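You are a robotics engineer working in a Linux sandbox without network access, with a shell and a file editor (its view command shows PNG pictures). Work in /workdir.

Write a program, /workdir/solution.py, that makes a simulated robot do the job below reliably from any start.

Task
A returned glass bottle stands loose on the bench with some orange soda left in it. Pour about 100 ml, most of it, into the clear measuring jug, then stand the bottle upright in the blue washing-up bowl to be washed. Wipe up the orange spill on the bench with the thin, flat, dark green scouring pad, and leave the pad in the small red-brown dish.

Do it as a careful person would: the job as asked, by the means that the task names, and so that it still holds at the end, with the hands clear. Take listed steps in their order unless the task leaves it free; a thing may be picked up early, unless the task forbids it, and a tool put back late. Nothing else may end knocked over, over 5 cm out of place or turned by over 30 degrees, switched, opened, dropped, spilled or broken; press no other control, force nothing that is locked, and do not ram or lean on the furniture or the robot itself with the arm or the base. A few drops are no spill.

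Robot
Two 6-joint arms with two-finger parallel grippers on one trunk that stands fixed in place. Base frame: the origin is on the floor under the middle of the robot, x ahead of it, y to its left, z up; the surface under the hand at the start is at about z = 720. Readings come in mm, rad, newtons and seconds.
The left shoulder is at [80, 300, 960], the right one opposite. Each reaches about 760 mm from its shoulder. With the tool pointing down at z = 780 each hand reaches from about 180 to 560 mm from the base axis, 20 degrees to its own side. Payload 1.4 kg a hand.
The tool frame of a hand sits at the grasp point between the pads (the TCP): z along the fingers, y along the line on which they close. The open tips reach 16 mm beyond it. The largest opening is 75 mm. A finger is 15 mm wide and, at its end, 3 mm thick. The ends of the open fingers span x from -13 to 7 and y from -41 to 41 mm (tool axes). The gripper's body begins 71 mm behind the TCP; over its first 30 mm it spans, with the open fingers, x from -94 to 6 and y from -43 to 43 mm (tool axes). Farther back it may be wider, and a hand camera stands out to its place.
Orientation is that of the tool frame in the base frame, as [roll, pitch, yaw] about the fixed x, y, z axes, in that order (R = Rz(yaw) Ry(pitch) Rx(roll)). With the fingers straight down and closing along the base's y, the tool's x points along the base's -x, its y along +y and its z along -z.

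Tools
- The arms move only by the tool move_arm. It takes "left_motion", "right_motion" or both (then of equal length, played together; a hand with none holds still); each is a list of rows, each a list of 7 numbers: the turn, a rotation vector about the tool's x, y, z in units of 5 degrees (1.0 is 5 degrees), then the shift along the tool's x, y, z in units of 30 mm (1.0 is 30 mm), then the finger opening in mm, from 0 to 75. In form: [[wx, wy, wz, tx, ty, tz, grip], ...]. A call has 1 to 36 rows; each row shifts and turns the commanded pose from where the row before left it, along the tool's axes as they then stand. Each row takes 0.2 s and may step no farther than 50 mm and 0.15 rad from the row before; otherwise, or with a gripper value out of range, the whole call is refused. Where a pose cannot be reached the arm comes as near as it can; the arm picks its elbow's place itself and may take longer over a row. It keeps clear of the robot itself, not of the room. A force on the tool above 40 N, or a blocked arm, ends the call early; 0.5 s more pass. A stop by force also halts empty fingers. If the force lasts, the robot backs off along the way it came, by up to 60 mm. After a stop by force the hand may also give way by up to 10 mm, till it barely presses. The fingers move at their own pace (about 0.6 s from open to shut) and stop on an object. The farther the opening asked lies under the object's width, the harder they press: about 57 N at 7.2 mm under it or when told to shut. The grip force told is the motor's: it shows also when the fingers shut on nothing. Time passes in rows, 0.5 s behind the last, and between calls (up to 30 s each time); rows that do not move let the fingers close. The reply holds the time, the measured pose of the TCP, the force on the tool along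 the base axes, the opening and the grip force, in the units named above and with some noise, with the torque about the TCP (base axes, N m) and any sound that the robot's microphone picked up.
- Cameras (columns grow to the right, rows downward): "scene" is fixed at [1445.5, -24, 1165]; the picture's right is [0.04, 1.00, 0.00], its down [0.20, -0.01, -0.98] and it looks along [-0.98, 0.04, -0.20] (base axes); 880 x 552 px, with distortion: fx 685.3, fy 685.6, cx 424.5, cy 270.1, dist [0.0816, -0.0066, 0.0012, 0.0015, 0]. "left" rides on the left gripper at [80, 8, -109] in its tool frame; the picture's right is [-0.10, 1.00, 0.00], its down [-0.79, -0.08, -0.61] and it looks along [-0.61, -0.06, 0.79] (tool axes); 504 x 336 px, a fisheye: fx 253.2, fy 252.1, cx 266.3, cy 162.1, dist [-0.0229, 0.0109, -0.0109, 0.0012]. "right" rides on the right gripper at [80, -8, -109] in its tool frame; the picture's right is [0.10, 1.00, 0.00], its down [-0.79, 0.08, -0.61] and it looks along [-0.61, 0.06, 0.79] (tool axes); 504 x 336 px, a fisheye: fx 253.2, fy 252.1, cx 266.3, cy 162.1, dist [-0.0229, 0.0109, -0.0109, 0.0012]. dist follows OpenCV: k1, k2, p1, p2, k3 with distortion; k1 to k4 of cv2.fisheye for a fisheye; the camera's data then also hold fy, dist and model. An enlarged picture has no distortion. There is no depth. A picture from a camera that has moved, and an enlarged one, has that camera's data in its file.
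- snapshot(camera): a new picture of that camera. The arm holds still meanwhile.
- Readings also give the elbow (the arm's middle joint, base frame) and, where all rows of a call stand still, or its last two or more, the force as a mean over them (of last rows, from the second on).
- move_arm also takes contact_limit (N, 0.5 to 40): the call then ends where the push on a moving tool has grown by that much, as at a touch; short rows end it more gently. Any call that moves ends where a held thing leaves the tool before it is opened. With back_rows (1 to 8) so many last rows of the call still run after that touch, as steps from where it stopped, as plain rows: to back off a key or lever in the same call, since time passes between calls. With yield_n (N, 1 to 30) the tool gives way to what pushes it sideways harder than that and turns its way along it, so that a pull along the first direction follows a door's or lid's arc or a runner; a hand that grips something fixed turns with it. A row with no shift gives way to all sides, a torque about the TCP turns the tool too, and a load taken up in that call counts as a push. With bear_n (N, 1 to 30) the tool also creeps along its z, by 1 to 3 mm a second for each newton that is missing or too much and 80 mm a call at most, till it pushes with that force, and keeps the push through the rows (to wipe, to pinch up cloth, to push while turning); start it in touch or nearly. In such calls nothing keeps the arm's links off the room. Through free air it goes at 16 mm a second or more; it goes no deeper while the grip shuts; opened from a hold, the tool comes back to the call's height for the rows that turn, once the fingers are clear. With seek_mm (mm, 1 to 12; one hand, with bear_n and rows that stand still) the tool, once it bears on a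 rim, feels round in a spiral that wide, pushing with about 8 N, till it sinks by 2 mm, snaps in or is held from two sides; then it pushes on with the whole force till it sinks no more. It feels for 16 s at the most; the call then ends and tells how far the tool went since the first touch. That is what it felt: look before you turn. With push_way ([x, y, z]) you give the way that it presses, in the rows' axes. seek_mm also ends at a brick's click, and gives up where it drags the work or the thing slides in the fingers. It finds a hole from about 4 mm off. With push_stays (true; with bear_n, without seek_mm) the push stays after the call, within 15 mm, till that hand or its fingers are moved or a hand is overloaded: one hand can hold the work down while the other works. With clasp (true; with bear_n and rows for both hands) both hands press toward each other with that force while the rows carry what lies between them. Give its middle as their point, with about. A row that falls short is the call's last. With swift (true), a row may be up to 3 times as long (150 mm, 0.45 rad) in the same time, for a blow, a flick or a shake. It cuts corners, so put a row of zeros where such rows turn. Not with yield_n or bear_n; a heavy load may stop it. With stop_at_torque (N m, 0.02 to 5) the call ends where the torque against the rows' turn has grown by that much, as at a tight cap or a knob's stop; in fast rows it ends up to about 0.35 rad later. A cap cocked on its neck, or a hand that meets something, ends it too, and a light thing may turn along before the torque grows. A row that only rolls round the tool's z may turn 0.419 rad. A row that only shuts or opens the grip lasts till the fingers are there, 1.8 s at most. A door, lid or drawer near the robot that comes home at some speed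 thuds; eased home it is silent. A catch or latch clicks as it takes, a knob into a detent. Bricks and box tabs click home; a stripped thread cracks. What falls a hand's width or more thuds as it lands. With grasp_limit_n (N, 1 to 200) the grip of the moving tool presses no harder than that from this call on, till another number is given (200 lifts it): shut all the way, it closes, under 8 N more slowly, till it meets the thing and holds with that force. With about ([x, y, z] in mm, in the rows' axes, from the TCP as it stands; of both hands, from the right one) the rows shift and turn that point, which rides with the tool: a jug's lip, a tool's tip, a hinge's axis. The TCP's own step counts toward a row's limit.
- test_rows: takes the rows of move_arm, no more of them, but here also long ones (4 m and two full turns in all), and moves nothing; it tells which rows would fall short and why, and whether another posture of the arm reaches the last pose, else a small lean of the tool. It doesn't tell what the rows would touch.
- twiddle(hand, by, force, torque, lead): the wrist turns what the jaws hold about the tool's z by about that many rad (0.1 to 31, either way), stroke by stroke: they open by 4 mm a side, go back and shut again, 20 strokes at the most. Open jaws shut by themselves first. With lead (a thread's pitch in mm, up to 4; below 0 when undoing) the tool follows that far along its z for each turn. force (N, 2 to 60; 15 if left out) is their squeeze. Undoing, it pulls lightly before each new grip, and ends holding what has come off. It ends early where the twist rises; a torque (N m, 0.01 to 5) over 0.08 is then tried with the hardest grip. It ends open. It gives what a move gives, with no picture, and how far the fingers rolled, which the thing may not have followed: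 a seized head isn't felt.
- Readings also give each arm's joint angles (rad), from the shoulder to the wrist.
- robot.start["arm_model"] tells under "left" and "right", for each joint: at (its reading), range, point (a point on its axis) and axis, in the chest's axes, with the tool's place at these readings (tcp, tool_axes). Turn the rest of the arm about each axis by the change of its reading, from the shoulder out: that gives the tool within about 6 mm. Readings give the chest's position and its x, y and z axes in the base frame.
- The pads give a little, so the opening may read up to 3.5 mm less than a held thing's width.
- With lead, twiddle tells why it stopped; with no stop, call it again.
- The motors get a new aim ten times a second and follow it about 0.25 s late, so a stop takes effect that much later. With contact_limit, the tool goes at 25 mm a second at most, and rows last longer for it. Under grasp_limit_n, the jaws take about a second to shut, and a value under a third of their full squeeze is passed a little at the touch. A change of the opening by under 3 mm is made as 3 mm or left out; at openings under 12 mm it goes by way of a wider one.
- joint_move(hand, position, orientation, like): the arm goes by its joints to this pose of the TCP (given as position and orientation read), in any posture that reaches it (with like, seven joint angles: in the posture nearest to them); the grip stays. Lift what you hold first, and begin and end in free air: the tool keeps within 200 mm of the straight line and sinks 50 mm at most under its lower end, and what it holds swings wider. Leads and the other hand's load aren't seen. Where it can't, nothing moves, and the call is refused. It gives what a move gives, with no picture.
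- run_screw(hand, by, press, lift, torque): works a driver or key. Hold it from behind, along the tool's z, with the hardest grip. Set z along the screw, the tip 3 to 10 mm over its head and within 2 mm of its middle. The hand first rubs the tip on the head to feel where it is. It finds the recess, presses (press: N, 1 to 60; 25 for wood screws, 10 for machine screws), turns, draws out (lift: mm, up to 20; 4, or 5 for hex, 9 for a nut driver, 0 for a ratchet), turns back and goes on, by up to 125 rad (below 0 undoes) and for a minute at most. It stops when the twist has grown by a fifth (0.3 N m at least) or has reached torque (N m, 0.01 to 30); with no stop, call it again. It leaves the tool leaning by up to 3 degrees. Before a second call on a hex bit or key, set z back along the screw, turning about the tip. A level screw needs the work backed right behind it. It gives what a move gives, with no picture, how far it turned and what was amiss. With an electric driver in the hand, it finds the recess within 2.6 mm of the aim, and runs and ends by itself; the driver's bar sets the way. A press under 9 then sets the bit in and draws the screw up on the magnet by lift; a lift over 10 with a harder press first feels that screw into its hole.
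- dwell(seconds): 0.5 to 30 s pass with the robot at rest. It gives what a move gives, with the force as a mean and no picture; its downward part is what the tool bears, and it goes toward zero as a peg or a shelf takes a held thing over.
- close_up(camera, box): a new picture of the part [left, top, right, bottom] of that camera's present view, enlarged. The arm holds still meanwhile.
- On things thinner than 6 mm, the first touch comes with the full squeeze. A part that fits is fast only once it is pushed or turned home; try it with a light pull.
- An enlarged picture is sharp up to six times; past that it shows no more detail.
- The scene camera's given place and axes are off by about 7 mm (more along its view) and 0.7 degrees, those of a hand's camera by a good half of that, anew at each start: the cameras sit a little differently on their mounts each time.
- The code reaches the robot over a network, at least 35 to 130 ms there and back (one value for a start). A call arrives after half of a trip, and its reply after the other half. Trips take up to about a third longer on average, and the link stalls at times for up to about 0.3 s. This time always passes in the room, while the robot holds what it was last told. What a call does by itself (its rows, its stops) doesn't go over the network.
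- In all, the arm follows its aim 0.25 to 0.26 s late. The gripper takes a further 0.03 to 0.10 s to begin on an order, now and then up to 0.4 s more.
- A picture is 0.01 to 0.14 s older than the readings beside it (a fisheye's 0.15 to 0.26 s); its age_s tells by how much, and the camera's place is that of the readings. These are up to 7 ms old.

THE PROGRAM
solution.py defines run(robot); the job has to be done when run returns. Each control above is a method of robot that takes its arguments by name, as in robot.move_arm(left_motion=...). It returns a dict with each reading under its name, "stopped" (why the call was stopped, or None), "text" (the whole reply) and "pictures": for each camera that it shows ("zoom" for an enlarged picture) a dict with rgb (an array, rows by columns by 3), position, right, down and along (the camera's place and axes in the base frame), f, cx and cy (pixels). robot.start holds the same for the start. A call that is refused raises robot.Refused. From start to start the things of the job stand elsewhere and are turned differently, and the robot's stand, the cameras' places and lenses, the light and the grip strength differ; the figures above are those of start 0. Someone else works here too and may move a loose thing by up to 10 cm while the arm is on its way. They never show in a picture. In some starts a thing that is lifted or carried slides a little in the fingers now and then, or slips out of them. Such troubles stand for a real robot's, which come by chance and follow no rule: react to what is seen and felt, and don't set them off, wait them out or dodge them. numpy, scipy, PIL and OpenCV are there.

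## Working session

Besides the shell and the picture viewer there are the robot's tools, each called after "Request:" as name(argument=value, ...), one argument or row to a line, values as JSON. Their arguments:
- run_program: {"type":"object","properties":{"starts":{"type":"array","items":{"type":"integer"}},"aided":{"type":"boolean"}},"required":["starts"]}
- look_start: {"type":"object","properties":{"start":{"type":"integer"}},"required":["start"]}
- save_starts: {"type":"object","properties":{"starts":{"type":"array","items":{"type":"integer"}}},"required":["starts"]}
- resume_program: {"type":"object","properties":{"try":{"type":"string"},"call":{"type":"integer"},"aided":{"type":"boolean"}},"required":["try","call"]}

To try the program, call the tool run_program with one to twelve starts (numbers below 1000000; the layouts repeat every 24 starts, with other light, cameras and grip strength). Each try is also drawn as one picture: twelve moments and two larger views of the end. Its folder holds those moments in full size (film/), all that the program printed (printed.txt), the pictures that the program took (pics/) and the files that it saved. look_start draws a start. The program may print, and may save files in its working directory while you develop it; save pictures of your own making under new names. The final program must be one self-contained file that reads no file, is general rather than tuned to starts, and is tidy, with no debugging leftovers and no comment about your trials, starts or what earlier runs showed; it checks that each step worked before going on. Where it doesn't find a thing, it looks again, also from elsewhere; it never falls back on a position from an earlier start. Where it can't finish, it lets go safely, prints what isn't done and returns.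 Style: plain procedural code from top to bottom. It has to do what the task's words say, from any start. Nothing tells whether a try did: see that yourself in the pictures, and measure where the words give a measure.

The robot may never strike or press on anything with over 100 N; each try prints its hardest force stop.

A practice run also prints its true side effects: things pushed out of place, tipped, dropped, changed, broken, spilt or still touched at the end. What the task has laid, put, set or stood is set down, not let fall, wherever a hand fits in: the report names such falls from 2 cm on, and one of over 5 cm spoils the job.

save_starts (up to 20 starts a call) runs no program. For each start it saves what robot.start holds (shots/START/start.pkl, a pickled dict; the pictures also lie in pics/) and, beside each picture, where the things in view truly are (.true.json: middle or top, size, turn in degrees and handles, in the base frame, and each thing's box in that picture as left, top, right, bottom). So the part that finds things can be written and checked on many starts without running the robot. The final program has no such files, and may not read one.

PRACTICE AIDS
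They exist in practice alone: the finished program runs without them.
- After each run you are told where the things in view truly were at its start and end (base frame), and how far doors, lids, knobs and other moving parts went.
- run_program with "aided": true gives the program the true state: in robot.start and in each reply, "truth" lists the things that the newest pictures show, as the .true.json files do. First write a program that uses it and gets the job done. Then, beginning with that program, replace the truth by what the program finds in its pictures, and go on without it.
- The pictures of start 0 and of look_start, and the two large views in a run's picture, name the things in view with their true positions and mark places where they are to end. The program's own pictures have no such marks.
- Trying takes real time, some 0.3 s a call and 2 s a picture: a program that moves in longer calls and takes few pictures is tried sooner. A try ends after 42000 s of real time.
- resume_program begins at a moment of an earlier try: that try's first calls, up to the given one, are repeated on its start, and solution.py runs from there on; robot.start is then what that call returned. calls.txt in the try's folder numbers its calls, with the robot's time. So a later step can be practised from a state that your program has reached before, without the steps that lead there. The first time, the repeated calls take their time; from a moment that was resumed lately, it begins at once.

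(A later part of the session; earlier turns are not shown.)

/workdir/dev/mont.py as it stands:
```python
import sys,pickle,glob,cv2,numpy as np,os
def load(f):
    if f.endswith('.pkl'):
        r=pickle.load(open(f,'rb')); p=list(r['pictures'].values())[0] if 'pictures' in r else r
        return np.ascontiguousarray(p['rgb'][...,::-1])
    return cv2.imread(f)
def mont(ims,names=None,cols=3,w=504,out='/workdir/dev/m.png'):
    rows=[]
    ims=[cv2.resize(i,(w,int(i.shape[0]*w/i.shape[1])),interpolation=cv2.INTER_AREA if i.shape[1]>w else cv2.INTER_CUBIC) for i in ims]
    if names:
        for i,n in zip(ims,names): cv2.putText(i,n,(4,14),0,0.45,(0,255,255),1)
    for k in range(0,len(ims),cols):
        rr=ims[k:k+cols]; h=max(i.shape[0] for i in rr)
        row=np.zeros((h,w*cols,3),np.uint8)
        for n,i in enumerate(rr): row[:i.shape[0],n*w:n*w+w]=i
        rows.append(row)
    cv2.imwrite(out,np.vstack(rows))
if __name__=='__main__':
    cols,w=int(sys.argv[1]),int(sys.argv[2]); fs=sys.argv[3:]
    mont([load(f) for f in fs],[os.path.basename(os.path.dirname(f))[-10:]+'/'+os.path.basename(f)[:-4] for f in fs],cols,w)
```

View /workdir/dev/r_wipe.png

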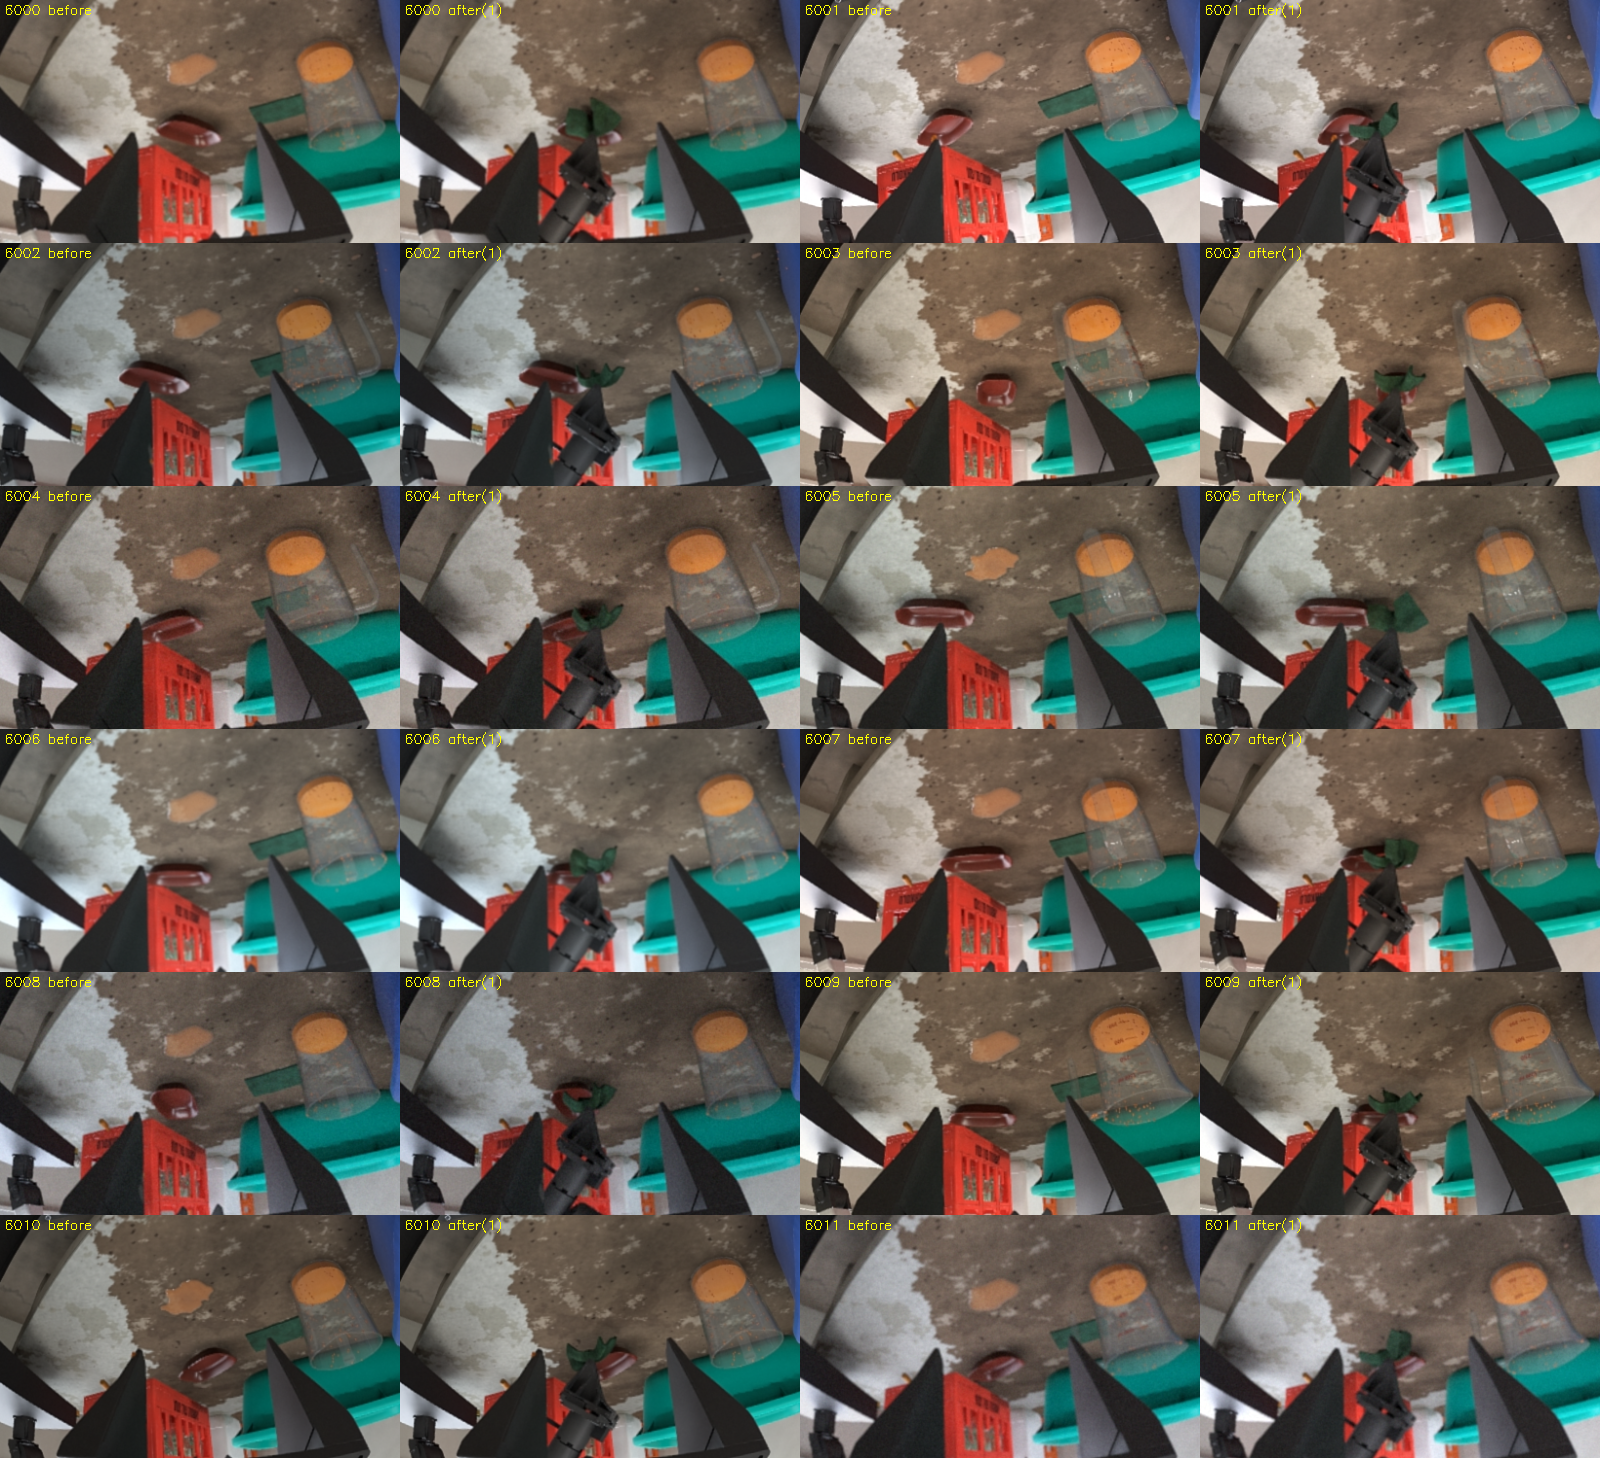

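View /workdir/dev/r_jug.png

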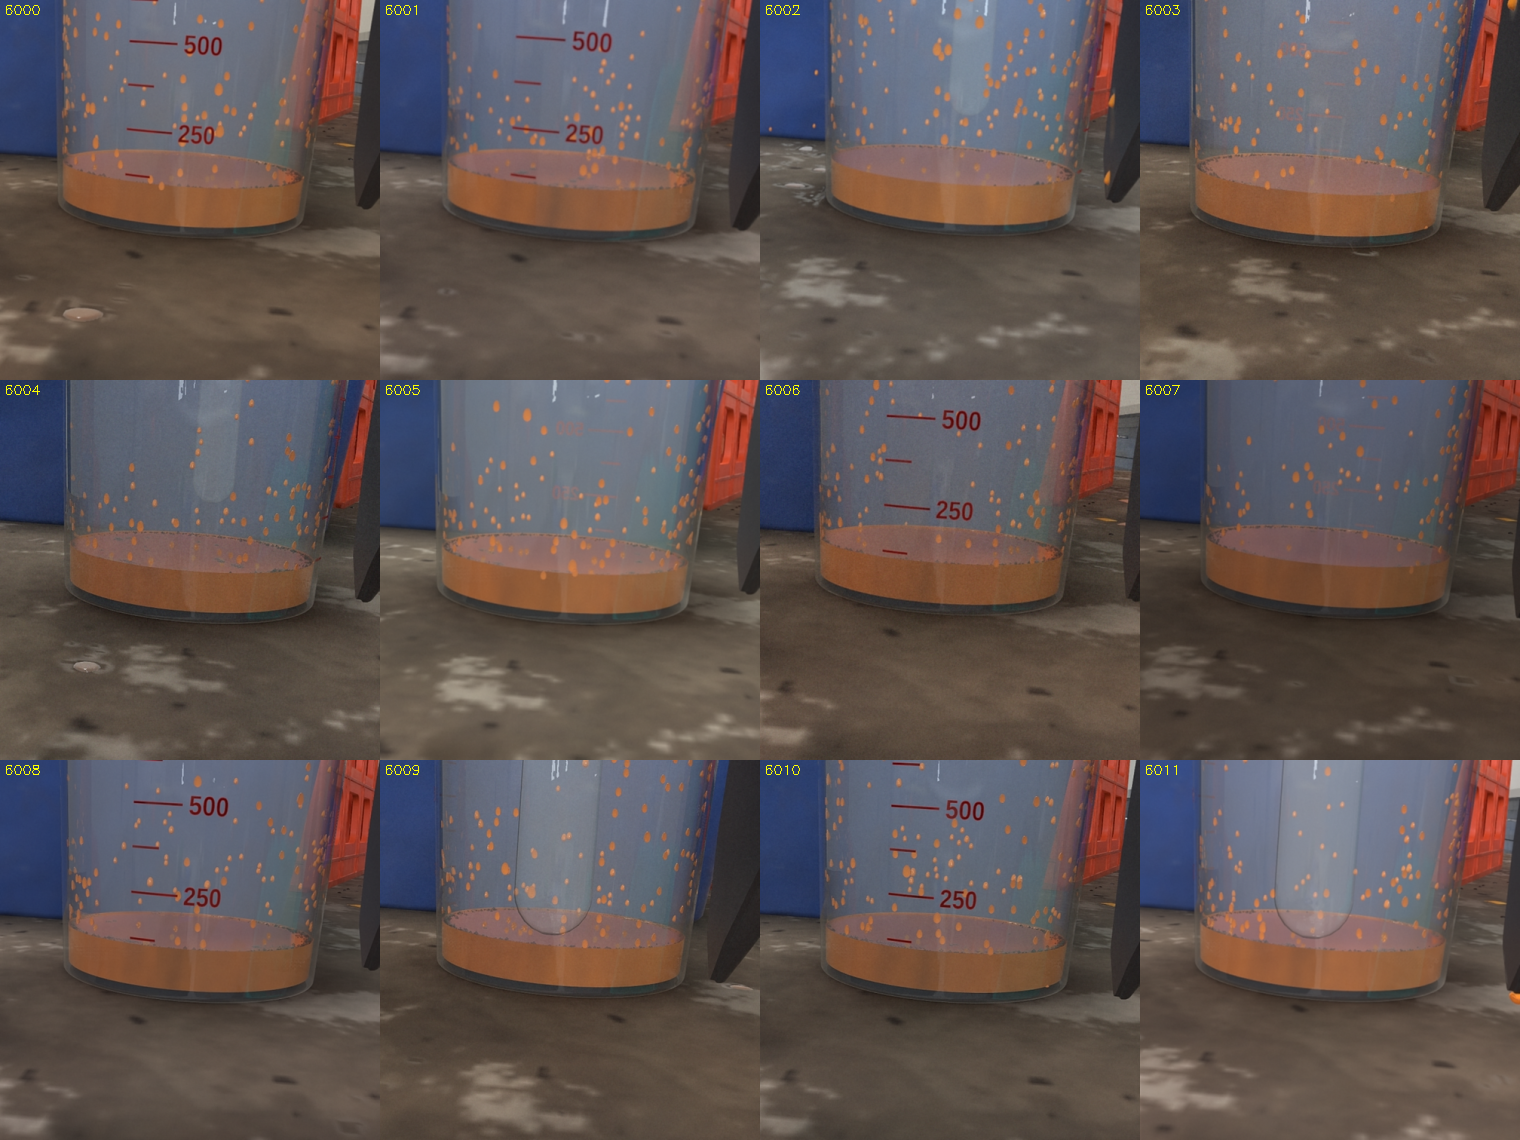

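View /workdir/dev/r_dish.png

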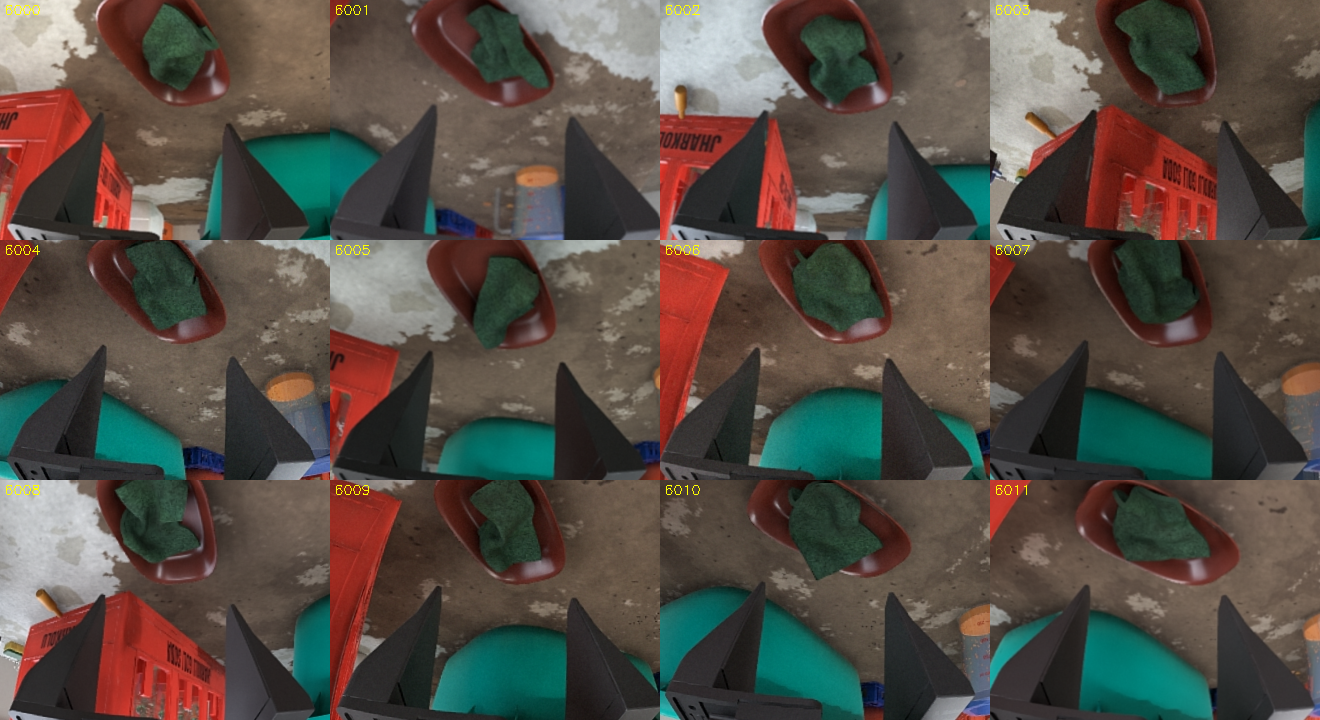

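Request:
run_program(
  starts=[6012,6013,6014,6015,6016,6017,6018,6019,6020,6021,6022,6023],
)

```text
start 6012: the program ran to its end; ended at 227 s after 147 calls; force stops 0; side effects: none; picture: runs/049_start6012/film.png
truly, at the start (base frame, mm): spare bottle middle [477.0, 124.0, 834.0], turned 48.0 degrees; measuring jug middle [620.0, -31.0, 792.0], turned -116.0 degrees; washing up bowl middle [771.0, 205.0, 795.0], turned -45.0 degrees; scouring pad middle [654.0, -210.0, 723.0], its own corners [[679.0, -134.0, 723.0], [579.0, -209.0, 723.0], [627.0, -283.0, 725.0], [727.0, -208.0, 723.0]], 100% lying open; soap dish middle [358.0, -291.0, 735.0], turned -53.0 degrees; clean bottle middle [353.0, -490.0, 842.0], turned 83.0 degrees; clean bottle middle [290.0, -524.0, 842.0], turned -36.0 degrees; clean bottle middle [385.0, -553.0, 842.0], turned 111.0 degrees; marble opener middle [223.0, -463.0, 729.0], turned -176.0 degrees; clean bottle middle [324.0, -585.0, 842.0], turned -13.0 degrees; clean bottle middle [419.0, -614.0, 842.0], turned 124.0 degrees; clean bottle middle [358.0, -647.0, 842.0], turned -57.0 degrees; clean bottle middle [452.0, -673.0, 842.0], turned 122.0 degrees; clean bottle crate middle [343.0, -694.0, 895.0], turned -61.0 degrees; clean bottle middle [390.0, -707.0, 842.0], turned -14.0 degrees; clean bottle middle [486.0, -734.0, 842.0], turned 99.0 degrees
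truly, at the end (base frame, mm): spare bottle middle [680.0, 210.0, 838.0], turned 59.0 degrees; measuring jug middle [620.0, -31.0, 792.0], turned -116.0 degrees; washing up bowl middle [771.0, 205.0, 795.0], turned -45.0 degrees; scouring pad middle [355.0, -293.0, 734.0], its own corners [[404.0, -306.0, 728.0], [365.0, -271.0, 727.0], [312.0, -265.0, 727.0], [361.0, -344.0, 727.0]], 60% lying open; soap dish middle [356.0, -292.0, 735.0], turned -53.0 degrees; clean bottle middle [353.0, -490.0, 842.0], turned 83.0 degrees; clean bottle middle [290.0, -524.0, 842.0], turned -36.0 degrees; clean bottle middle [385.0, -553.0, 842.0], turned 111.0 degrees; marble opener middle [223.0, -463.0, 729.0], turned -176.0 degrees; clean bottle middle [324.0, -585.0, 842.0], turned -13.0 degrees; clean bottle middle [419.0, -614.0, 842.0], turned 124.0 degrees
The jug holds 98 ml.
The job is done.

start 6013: the program ran to its end; ended at 229 s after 148 calls; force stops 0; side effects: none; picture: runs/049_start6013/film.png
truly, at the start (base frame, mm): spare bottle middle [503.0, 153.0, 834.0], turned -135.0 degrees; measuring jug middle [628.0, -23.0, 792.0], turned 134.0 degrees; washing up bowl middle [771.0, 205.0, 795.0], turned -45.0 degrees; scouring pad middle [654.0, -210.0, 723.0], its own corners [[679.0, -134.0, 723.0], [579.0, -209.0, 723.0], [627.0, -283.0, 725.0], [727.0, -208.0, 723.0]], 100% lying open; soap dish middle [426.0, -297.0, 735.0], turned 134.0 degrees; clean bottle middle [353.0, -490.0, 842.0], turned 83.0 degrees; clean bottle middle [290.0, -524.0, 842.0], turned -36.0 degrees; marble opener middle [223.0, -463.0, 729.0], turned -176.0 degrees; clean bottle middle [324.0, -585.0, 842.0], turned -13.0 degrees; clean bottle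 crate middle [343.0, -694.0, 895.0], turned -61.0 degrees
truly, at the end (base frame, mm): spare bottle middle [686.0, 210.0, 838.0], turned -123.0 degrees; measuring jug middle [628.0, -23.0, 792.0], turned 134.0 degrees; washing up bowl middle [771.0, 205.0, 795.0], turned -45.0 degrees; scouring pad middle [427.0, -300.0, 734.0], its own corners [[487.0, -307.0, 751.0], [405.0, -285.0, 727.0], [385.0, -290.0, 727.0], [443.0, -358.0, 739.0]], 64% lying open; soap dish middle [426.0, -297.0, 735.0], turned 134.0 degrees; clean bottle middle [353.0, -490.0, 842.0], turned 83.0 degrees; marble opener middle [223.0, -463.0, 729.0], turned -176.0 degrees
The jug holds 100 ml.
The job is done.

start 6014: the program ran to its end; ended at 246 s after 151 calls; force stops 0; side effects: none; picture: runs/049_start6014/film.png
truly, at the start (base frame, mm): spare bottle middle [572.0, 119.0, 834.0], turned 150.0 degrees; measuring jug middle [665.0, -11.0, 792.0], turned -129.0 degrees; washing up bowl middle [806.0, 240.0, 795.0], turned -45.0 degrees; scouring pad middle [689.0, -175.0, 723.0], its own corners [[714.0, -99.0, 723.0], [614.0, -174.0, 723.0], [663.0, -248.0, 725.0], [762.0, -173.0, 723.0]], 100% lying open; soap dish middle [445.0, -231.0, 735.0], turned 158.0 degrees; clean bottle middle [388.0, -455.0, 842.0], turned 83.0 degrees; clean bottle middle [325.0, -489.0, 842.0], turned -36.0 degrees; clean bottle middle [421.0, -518.0, 842.0], turned 111.0 degrees; marble opener middle [258.0, -428.0, 729.0], turned -176.0 degrees; clean bottle middle [359.0, -550.0, 842.0], turned -13.0 degrees; clean bottle middle [454.0, -578.0, 842.0], turned 124.0 degrees; clean bottle middle [394.0, -612.0, 842.0], turned -57.0 degrees; clean bottle middle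 [487.0, -637.0, 842.0], turned 122.0 degrees; clean bottle crate middle [379.0, -658.0, 895.0], turned -61.0 degrees; clean bottle middle [425.0, -672.0, 842.0], turned -14.0 degrees; clean bottle middle [364.0, -705.0, 842.0], turned -26.0 degrees
truly, at the end (base frame, mm): spare bottle middle [712.0, 228.0, 838.0], turned 165.0 degrees; measuring jug middle [665.0, -11.0, 792.0], turned -129.0 degrees; washing up bowl middle [806.0, 240.0, 795.0], turned -45.0 degrees; scouring pad middle [441.0, -232.0, 732.0], its own corners [[483.0, -210.0, 730.0], [401.0, -182.0, 742.0], [391.0, -225.0, 727.0], [480.0, -274.0, 727.0]], 68% lying open; soap dish middle [445.0, -231.0, 735.0], turned 158.0 degrees; clean bottle middle [388.0, -455.0, 842.0], turned 83.0 degrees; clean bottle middle [325.0, -489.0, 842.0], turned -36.0 degrees; clean bottle middle [421.0, -518.0, 842.0], turned 111.0 degrees; marble opener middle [258.0, -428.0, 729.0], turned -176.0 degrees; clean bottle middle [359.0, -550.0, 842.0], turned -13.0 degrees; clean bottle middle [454.0, -578.0, 842.0], turned 124.0 degrees; clean bottle middle [394.0, -612.0, 842.0], turned -57.0 degrees
The jug holds 96 ml.
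The job is done.

start 6015: the program ran to its end; ended at 233 s after 145 calls; force stops 0; side effects: none; picture: runs/049_start6015/film.png
truly, at the start (base frame, mm): spare bottle middle [536.0, 51.0, 834.0], turned 57.0 degrees; measuring jug middle [675.0, -39.0, 792.0], turned -45.0 degrees; washing up bowl middle [771.0, 205.0, 795.0], turned -45.0 degrees; scouring pad middle [654.0, -210.0, 723.0], its own corners [[679.0, -134.0, 723.0], [579.0, -209.0, 723.0], [627.0, -283.0, 725.0], [727.0, -208.0, 723.0]], 100% lying open; soap dish middle [318.0, -239.0, 735.0], turned -63.0 degrees; clean bottle middle [353.0, -490.0, 842.0], turned 83.0 degrees; clean bottle middle [290.0, -524.0, 842.0], turned -36.0 degrees; clean bottle middle [385.0, -553.0, 842.0], turned 111.0 degrees; marble opener middle [223.0, -463.0, 729.0], turned -176.0 degrees; clean bottle middle [324.0, -585.0, 842.0], turned -13.0 degrees; clean bottle crate middle [343.0, -694.0, 895.0], turned -61.0 degrees
truly, at the end (base frame, mm): spare bottle middle [679.0, 210.0, 838.0], turned 74.0 degrees; measuring jug middle [675.0, -39.0, 792.0], turned -45.0 degrees; washing up bowl middle [771.0, 205.0, 795.0], turned -45.0 degrees; scouring pad middle [320.0, -245.0, 736.0], its own corners [[357.0, -240.0, 729.0], [336.0, -203.0, 726.0], [292.0, -213.0, 727.0], [320.0, -295.0, 727.0]], 52% lying open; soap dish middle [318.0, -239.0, 735.0], turned -63.0 degrees; clean bottle middle [353.0, -490.0, 842.0], turned 83.0 degrees; clean bottle middle [290.0, -524.0, 842.0], turned -36.0 degrees; clean bottle middle [385.0, -553.0, 842.0], turned 111.0 degrees; marble opener middle [223.0, -463.0, 729.0], turned -176.0 degrees; clean bottle middle [324.0,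 -585.0, 842.0], turned -13.0 degrees
The jug holds 98 ml.
The job is done.

start 6016: the program ran to its end; ended at 246 s after 156 calls; force stops 0; side effects: none; picture: runs/049_start6016/film.png
truly, at the start (base frame, mm): spare bottle middle [557.0, 100.0, 834.0], turned 10.0 degrees; measuring jug middle [627.0, -40.0, 792.0], turned 46.0 degrees; washing up bowl middle [771.0, 205.0, 795.0], turned -45.0 degrees; scouring pad middle [654.0, -210.0, 723.0], its own corners [[679.0, -134.0, 723.0], [579.0, -209.0, 723.0], [627.0, -283.0, 725.0], [727.0, -208.0, 723.0]], 100% lying open; soap dish middle [442.0, -310.0, 735.0], turned 129.0 degrees; clean bottle middle [353.0, -490.0, 842.0], turned 83.0 degrees; clean bottle middle [290.0, -524.0, 842.0], turned -36.0 degrees; clean bottle middle [385.0, -553.0, 842.0], turned 111.0 degrees; marble opener middle [223.0, -463.0, 729.0], turned -176.0 degrees; clean bottle middle [324.0, -585.0, 842.0], turned -13.0 degrees; clean bottle middle [419.0, -614.0, 842.0], turned 124.0 degrees; clean bottle middle [358.0, -647.0, 842.0], turned -57.0 degrees; clean bottle middle [452.0, -673.0, 842.0], turned 122.0 degrees; clean bottle middle [295.0, -679.0, 842.0], turned -65.0 degrees; clean bottle crate middle [343.0, -694.0, 895.0], turned -61.0 degrees; clean bottle middle [390.0, -707.0, 842.0], turned -14.0 degrees
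truly, at the end (base frame, mm): spare bottle middle [676.0, 210.0, 838.0], turned 24.0 degrees; measuring jug middle [627.0, -40.0, 792.0], turned 46.0 degrees; washing up bowl middle [771.0, 205.0, 795.0], turned -45.0 degrees; scouring pad middle [445.0, -316.0, 736.0], its own corners [[483.0, -310.0, 727.0], [459.0, -279.0, 726.0], [418.0, -277.0, 727.0], [451.0, -364.0, 726.0]], 54% lying open; soap dish middle [442.0, -310.0, 735.0], turned 129.0 degrees; clean bottle middle [353.0, -490.0, 842.0], turned 83.0 degrees; clean bottle middle [290.0, -524.0, 842.0], turned -36.0 degrees; clean bottle middle [385.0, -553.0, 842.0], turned 111.0 degrees; marble opener middle [223.0, -463.0, 729.0], turned -176.0 degrees; clean bottle middle [324.0, -585.0, 842.0], turned -13.0 degrees; clean bottle middle [419.0, -614.0, 842.0], turned 124.0 degrees
The jug holds 100 ml.
The job is done.

start 6017: the program ran to its end; ended at 242 s after 149 calls; force stops 0; side effects: none; picture: runs/049_start6017/film.png
truly, at the start (base frame, mm): spare bottle middle [462.0, 29.0, 834.0], turned 106.0 degrees; measuring jug middle [675.0, -39.0, 792.0], turned -45.0 degrees; washing up bowl middle [771.0, 205.0, 795.0], turned -45.0 degrees; scouring pad middle [654.0, -210.0, 723.0], its own corners [[679.0, -134.0, 723.0], [579.0, -209.0, 723.0], [627.0, -283.0, 725.0], [727.0, -208.0, 723.0]], 100% lying open; soap dish middle [430.0, -362.0, 735.0], turned -65.0 degrees; clean bottle middle [353.0, -490.0, 842.0], turned 83.0 degrees; clean bottle middle [290.0, -524.0, 842.0], turned -36.0 degrees; clean bottle middle [385.0, -553.0, 842.0], turned 111.0 degrees; marble opener middle [223.0, -463.0, 729.0], turned -176.0 degrees; clean bottle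 middle [324.0, -585.0, 842.0], turned -13.0 degrees; clean bottle middle [419.0, -614.0, 842.0], turned 124.0 degrees; clean bottle middle [358.0, -647.0, 842.0], turned -57.0 degrees; clean bottle middle [452.0, -673.0, 842.0], turned 122.0 degrees; clean bottle middle [295.0, -679.0, 842.0], turned -65.0 degrees; clean bottle crate middle [343.0, -694.0, 895.0], turned -61.0 degrees; clean bottle middle [390.0, -707.0, 842.0], turned -14.0 degrees
truly, at the end (base frame, mm): spare bottle middle [679.0, 213.0, 838.0], turned 135.0 degrees; measuring jug middle [675.0, -39.0, 792.0], turned -45.0 degrees; washing up bowl middle [771.0, 205.0, 795.0], turned -45.0 degrees; scouring pad middle [411.0, -370.0, 737.0], its own corners [[387.0, -388.0, 756.0], [423.0, -316.0, 727.0], [380.0, -338.0, 728.0], [418.0, -432.0, 747.0]], 44% lying open; soap dish middle [424.0, -364.0, 735.0], turned -66.0 degrees; clean bottle middle [353.0, -490.0, 842.0], turned 83.0 degrees; clean bottle middle [290.0, -524.0, 842.0], turned -36.0 degrees; clean bottle middle [385.0, -553.0, 842.0], turned 111.0 degrees; marble opener middle [223.0, -463.0, 729.0], turned -176.0 degrees; clean bottle middle [324.0, -585.0, 842.0], turned -13.0 degrees; clean bottle middle [419.0, -614.0, 842.0], turned 124.0 degrees
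The jug holds 98 ml.
The job is done.

start 6018: the program ran to its end; ended at 272 s after 151 calls; force stops 0; side effects: none; picture: runs/049_start6018/film.png
truly, at the start (base frame, mm): spare bottle middle [518.0, 73.0, 834.0], turned -25.0 degrees; measuring jug middle [710.0, -3.0, 792.0], turned -45.0 degrees; washing up bowl middle [806.0, 240.0, 795.0], turned -45.0 degrees; scouring pad middle [689.0, -175.0, 723.0], its own corners [[714.0, -99.0, 723.0], [614.0, -174.0, 723.0], [663.0, -248.0, 725.0], [762.0, -173.0, 723.0]], 100% lying open; soap dish middle [395.0, -210.0, 735.0], turned -55.0 degrees; clean bottle middle [388.0, -455.0, 842.0], turned 83.0 degrees; clean bottle middle [325.0, -489.0, 842.0], turned -36.0 degrees; clean bottle middle [421.0, -518.0, 842.0], turned 111.0 degrees; marble opener middle [258.0, -428.0, 729.0], turned -176.0 degrees; clean bottle middle [359.0, -550.0, 842.0], turned -13.0 degrees; clean bottle middle [454.0, -578.0, 842.0], turned 124.0 degrees; clean bottle middle [394.0, -612.0, 842.0], turned -57.0 degrees; clean bottle middle [487.0, -637.0, 842.0], turned 122.0 degrees; clean bottle middle [331.0, -644.0, 842.0], turned -65.0 degrees; clean bottle crate middle [379.0, -658.0, 895.0], turned -61.0 degrees; clean bottle middle [425.0, -672.0, 842.0], turned -14.0 degrees
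truly, at the end (base frame, mm): spare bottle middle [707.0, 232.0, 838.0], turned -6.0 degrees; measuring jug middle [710.0, -3.0, 792.0], turned -45.0 degrees; washing up bowl middle [806.0, 240.0, 795.0], turned -45.0 degrees; scouring pad middle [392.0, -211.0, 734.0], its own corners [[445.0, -223.0, 735.0], [388.0, -153.0, 729.0], [367.0, -176.0, 727.0], [387.0, -226.0, 727.0]], 56% lying open; soap dish middle [395.0, -210.0, 735.0], turned -55.0 degrees; clean bottle middle [388.0, -455.0, 842.0], turned 83.0 degrees; clean bottle middle [325.0, -489.0, 842.0], turned -36.0 degrees; clean bottle middle [421.0, -518.0, 842.0], turned 111.0 degrees; marble opener middle [258.0, -428.0, 729.0], turned -176.0 degrees; clean bottle middle [359.0, -550.0, 842.0], turned -13.0 degrees; clean bottle middle [454.0, -578.0, 842.0], turned 124.0 degrees; clean bottle middle [394.0, -612.0, 842.0], turned -57.0 degrees
The jug holds 98 ml.
The job is done.

start 6019: the program ran to its end; ended at 288 s after 154 calls; force stops 0; side effects: none; picture: runs/049_start6019/film.png
truly, at the start (base frame, mm): spare bottle middle [538.0, 190.0, 834.0], turned -144.0 degrees; measuring jug middle [710.0, 67.0, 792.0], turned -45.0 degrees; washing up bowl middle [806.0, 311.0, 795.0], turned -45.0 degrees; scouring pad middle [689.0, -104.0, 723.0], its own corners [[714.0, -28.0, 723.0], [614.0, -103.0, 723.0], [663.0, -177.0, 725.0], [762.0, -102.0, 723.0]], 100% lying open; soap dish middle [415.0, -177.0, 735.0], turned 145.0 degrees; clean bottle middle [388.0, -384.0, 842.0], turned 83.0 degrees; clean bottle middle [421.0, -447.0, 842.0], turned 111.0 degrees; clean bottle middle [454.0, -508.0, 842.0], turned 124.0 degrees; clean bottle middle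 [394.0, -541.0, 842.0], turned -57.0 degrees; clean bottle middle [487.0, -566.0, 842.0], turned 122.0 degrees; marble opener middle [258.0, -357.0, 729.0], turned -176.0 degrees; clean bottle middle [425.0, -601.0, 842.0], turned -14.0 degrees; clean bottle crate middle [379.0, -588.0, 895.0], turned -61.0 degrees; clean bottle middle [521.0, -628.0, 842.0], turned 99.0 degrees; clean bottle middle [364.0, -634.0, 842.0], turned -26.0 degrees; clean bottle middle [458.0, -663.0, 842.0], turned -49.0 degrees
truly, at the end (base frame, mm): spare bottle middle [716.0, 302.0, 838.0], turned -131.0 degrees; measuring jug middle [710.0, 67.0, 792.0], turned -45.0 degrees; washing up bowl middle [806.0, 311.0, 795.0], turned -45.0 degrees; scouring pad middle [412.0, -180.0, 732.0], its own corners [[478.0, -183.0, 741.0], [393.0, -122.0, 742.0], [370.0, -154.0, 727.0], [417.0, -205.0, 726.0]], 65% lying open; soap dish middle [415.0, -177.0, 735.0], turned 145.0 degrees; clean bottle middle [388.0, -384.0, 842.0], turned 83.0 degrees; clean bottle middle [325.0, -418.0, 842.0], turned -36.0 degrees; clean bottle middle [421.0, -447.0, 842.0], turned 111.0 degrees; clean bottle middle [359.0, -479.0, 842.0], turned -13.0 degrees; marble opener middle [258.0, -357.0, 729.0], turned -176.0 degrees; clean bottle middle [454.0, -508.0, 842.0], turned 124.0 degrees; clean bottle middle [394.0, -541.0, 842.0], turned -57.0 degrees; clean bottle middle [487.0, -566.0, 842.0], turned 122.0 degrees; clean bottle crate middle [379.0, -588.0, 895.0], turned -61.0 degrees; clean bottle middle [425.0, -601.0, 842.0], turned -14.0 degrees
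The jug holds 98 ml.
The job is done.

start 6020: the program ran to its end; ended at 243 s after 151 calls; force stops 0; side effects: none; picture: runs/049_start6020/film.png
truly, at the start (base frame, mm): spare bottle middle [525.0, 128.0, 834.0], turned 117.0 degrees; measuring jug middle [710.0, -74.0, 792.0], turned -45.0 degrees; washing up bowl middle [806.0, 170.0, 795.0], turned -45.0 degrees; scouring pad middle [689.0, -245.0, 723.0], its own corners [[714.0, -169.0, 723.0], [614.0, -245.0, 723.0], [663.0, -319.0, 725.0], [762.0, -244.0, 723.0]], 100% lying open; soap dish middle [408.0, -302.0, 735.0], turned 111.0 degrees; clean bottle middle [388.0, -526.0, 842.0], turned 83.0 degrees; clean bottle middle [325.0, -559.0, 842.0], turned -36.0 degrees; marble opener middle [258.0, -498.0, 729.0], turned -176.0 degrees; clean bottle middle [421.0, -588.0, 842.0], turned 111.0 degrees; clean bottle middle [359.0, -620.0, 842.0], turned -13.0 degrees; clean bottle middle [454.0, -649.0, 842.0], turned 124.0 degrees; clean bottle middle [394.0, -682.0, 842.0], turned -57.0 degrees; clean bottle middle [331.0, -714.0, 842.0], turned -65.0 degrees; clean bottle crate middle [379.0, -729.0, 895.0], turned -61.0 degrees
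truly, at the end (base frame, mm): spare bottle middle [720.0, 182.0, 838.0], turned 133.0 degrees; measuring jug middle [710.0, -74.0, 792.0], turned -45.0 degrees; washing up bowl middle [806.0, 170.0, 795.0], turned -45.0 degrees; scouring pad middle [409.0, -308.0, 735.0], its own corners [[435.0, -326.0, 727.0], [414.0, -250.0, 727.0], [386.0, -271.0, 727.0], [424.0, -365.0, 733.0]], 52% lying open; soap dish middle [408.0, -302.0, 735.0], turned 111.0 degrees; clean bottle middle [388.0, -526.0, 842.0], turned 83.0 degrees; clean bottle middle [325.0, -559.0, 842.0], turned -36.0 degrees; clean bottle middle [421.0, -588.0, 842.0], turned 111.0 degrees; marble opener middle [258.0, -498.0, 729.0], turned -176.0 degrees
The jug holds 100 ml.
The job is done.

start 6021: the program ran to its end; ended at 232 s after 147 calls; force stops 0; side effects: none; picture: runs/049_start6021/film.png
truly, at the start (base frame, mm): spare bottle middle [424.0, 119.0, 834.0], turned 91.0 degrees; measuring jug middle [710.0, -3.0, 792.0], turned -45.0 degrees; washing up bowl middle [806.0, 240.0, 795.0], turned -45.0 degrees; scouring pad middle [689.0, -175.0, 723.0], its own corners [[714.0, -99.0, 723.0], [614.0, -174.0, 723.0], [663.0, -248.0, 725.0], [762.0, -173.0, 723.0]], 100% lying open; soap dish middle [426.0, -258.0, 735.0], turned 109.0 degrees; clean bottle middle [388.0, -455.0, 842.0], turned 83.0 degrees; clean bottle middle [325.0, -489.0, 842.0], turned -36.0 degrees; clean bottle middle [421.0, -518.0, 842.0], turned 111.0 degrees; marble opener middle [258.0, -428.0, 729.0], turned -176.0 degrees; clean bottle middle [359.0, -550.0, 842.0], turned -13.0 degrees; clean bottle middle [454.0, -578.0, 842.0], turned 124.0 degrees; clean bottle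 middle [394.0, -612.0, 842.0], turned -57.0 degrees; clean bottle middle [487.0, -637.0, 842.0], turned 122.0 degrees; clean bottle crate middle [379.0, -658.0, 895.0], turned -61.0 degrees; clean bottle middle [425.0, -672.0, 842.0], turned -14.0 degrees; clean bottle middle [364.0, -705.0, 842.0], turned -26.0 degrees
truly, at the end (base frame, mm): spare bottle middle [705.0, 220.0, 838.0], turned 129.0 degrees; measuring jug middle [710.0, -3.0, 792.0], turned -45.0 degrees; washing up bowl middle [806.0, 240.0, 795.0], turned -45.0 degrees; scouring pad middle [423.0, -259.0, 734.0], its own corners [[464.0, -270.0, 729.0], [442.0, -205.0, 744.0], [401.0, -212.0, 727.0], [405.0, -272.0, 727.0]], 60% lying open; soap dish middle [424.0, -259.0, 735.0], turned 110.0 degrees; clean bottle middle [388.0, -455.0, 842.0], turned 83.0 degrees; clean bottle middle [325.0, -489.0, 842.0], turned -36.0 degrees; clean bottle middle [421.0, -518.0, 842.0], turned 111.0 degrees; marble opener middle [258.0, -428.0, 729.0], turned -176.0 degrees; clean bottle middle [359.0, -550.0, 842.0], turned -13.0 degrees; clean bottle middle [454.0, -578.0, 842.0], turned 124.0 degrees
The jug holds 100 ml.
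The job is done.

start 6022: the program ran to its end; ended at 248 s after 149 calls; force stops 0; side effects: none; picture: runs/049_start6022/film.png
truly, at the start (base frame, mm): spare bottle middle [474.0, 26.0, 834.0], turned 143.0 degrees; measuring jug middle [618.0, -31.0, 792.0], turned 139.0 degrees; washing up bowl middle [771.0, 205.0, 795.0], turned -45.0 degrees; scouring pad middle [654.0, -210.0, 723.0], its own corners [[679.0, -134.0, 723.0], [579.0, -209.0, 723.0], [627.0, -283.0, 725.0], [727.0, -208.0, 723.0]], 100% lying open; soap dish middle [490.0, -269.0, 735.0], turned 135.0 degrees; clean bottle middle [353.0, -490.0, 842.0], turned 83.0 degrees; clean bottle middle [290.0, -524.0, 842.0], turned -36.0 degrees; clean bottle middle [385.0, -553.0, 842.0], turned 111.0 degrees; marble opener middle [223.0, -463.0, 729.0], turned -176.0 degrees; clean bottle middle [324.0, -585.0, 842.0], turned -13.0 degrees; clean bottle middle [419.0, -614.0, 842.0], turned 124.0 degrees; clean bottle middle [358.0, -647.0, 842.0], turned -57.0 degrees; clean bottle middle [452.0, -673.0, 842.0], turned 122.0 degrees; clean bottle crate middle [343.0, -694.0, 895.0], turned -61.0 degrees; clean bottle middle [390.0, -707.0, 842.0], turned -14.0 degrees; clean bottle middle [486.0, -734.0, 842.0], turned 99.0 degrees
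truly, at the end (base frame, mm): spare bottle middle [684.0, 193.0, 838.0], turned 173.0 degrees; measuring jug middle [618.0, -31.0, 792.0], turned 139.0 degrees; washing up bowl middle [771.0, 205.0, 795.0], turned -45.0 degrees; scouring pad middle [489.0, -277.0, 734.0], its own corners [[546.0, -281.0, 741.0], [498.0, -233.0, 727.0], [455.0, -246.0, 727.0], [502.0, -322.0, 727.0]], 64% lying open; soap dish middle [489.0, -270.0, 735.0], turned 135.0 degrees; clean bottle middle [353.0, -490.0, 842.0], turned 83.0 degrees; clean bottle middle [290.0, -524.0, 842.0], turned -36.0 degrees; clean bottle middle [385.0, -553.0, 842.0], turned 111.0 degrees; marble opener middle [223.0, -463.0, 729.0], turned -176.0 degrees; clean bottle middle [324.0, -585.0, 842.0], turned -13.0 degrees; clean bottle middle [419.0, -614.0, 842.0], turned 124.0 degrees
The jug holds 100 ml.
The job is done.

start 6023: the program ran to its end; ended at 261 s after 156 calls; force stops 0; side effects: none; picture: runs/049_start6023/film.png
truly, at the start (base frame, mm): spare bottle middle [563.0, -18.0, 834.0], turned -52.0 degrees; measuring jug middle [710.0, -74.0, 792.0], turned -45.0 degrees; washing up bowl middle [806.0, 170.0, 795.0], turned -45.0 degrees; scouring pad middle [689.0, -245.0, 723.0], its own corners [[714.0, -169.0, 723.0], [614.0, -245.0, 723.0], [663.0, -319.0, 725.0], [762.0, -244.0, 723.0]], 100% lying open; soap dish middle [356.0, -267.0, 735.0], turned 138.0 degrees; clean bottle middle [388.0, -526.0, 842.0], turned 83.0 degrees; clean bottle middle [325.0, -559.0, 842.0], turned -36.0 degrees; marble opener middle [258.0, -498.0, 729.0], turned -176.0 degrees; clean bottle middle [421.0, -588.0, 842.0], turned 111.0 degrees; clean bottle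 middle [359.0, -620.0, 842.0], turned -13.0 degrees; clean bottle middle [454.0, -649.0, 842.0], turned 124.0 degrees; clean bottle crate middle [379.0, -729.0, 895.0], turned -61.0 degrees
truly, at the end (base frame, mm): spare bottle middle [715.0, 184.0, 838.0], turned -30.0 degrees; measuring jug middle [710.0, -74.0, 792.0], turned -45.0 degrees; washing up bowl middle [806.0, 170.0, 795.0], turned -45.0 degrees; scouring pad middle [379.0, -262.0, 739.0], its own corners [[417.0, -242.0, 776.0], [376.0, -240.0, 726.0], [335.0, -243.0, 727.0], [405.0, -316.0, 740.0]], 52% lying open; soap dish middle [357.0, -267.0, 735.0], turned 138.0 degrees; clean bottle middle [388.0, -526.0, 842.0], turned 83.0 degrees; clean bottle middle [325.0, -559.0, 842.0], turned -36.0 degrees; clean bottle middle [421.0, -588.0, 842.0], turned 111.0 degrees; marble opener middle [258.0, -498.0, 729.0], turned -176.0 degrees
The jug holds 98 ml.
The job is done.
```

```bash
cd /workdir && cmp solution.py final_v3.py && cmp solution.py runs/049_start6023/solution.py && echo same && python3 dev/review.py 049 && ls dev/r_*.png
```

```text
same
dev/r_dish.png
dev/r_jug.png
dev/r_wipe.png
```

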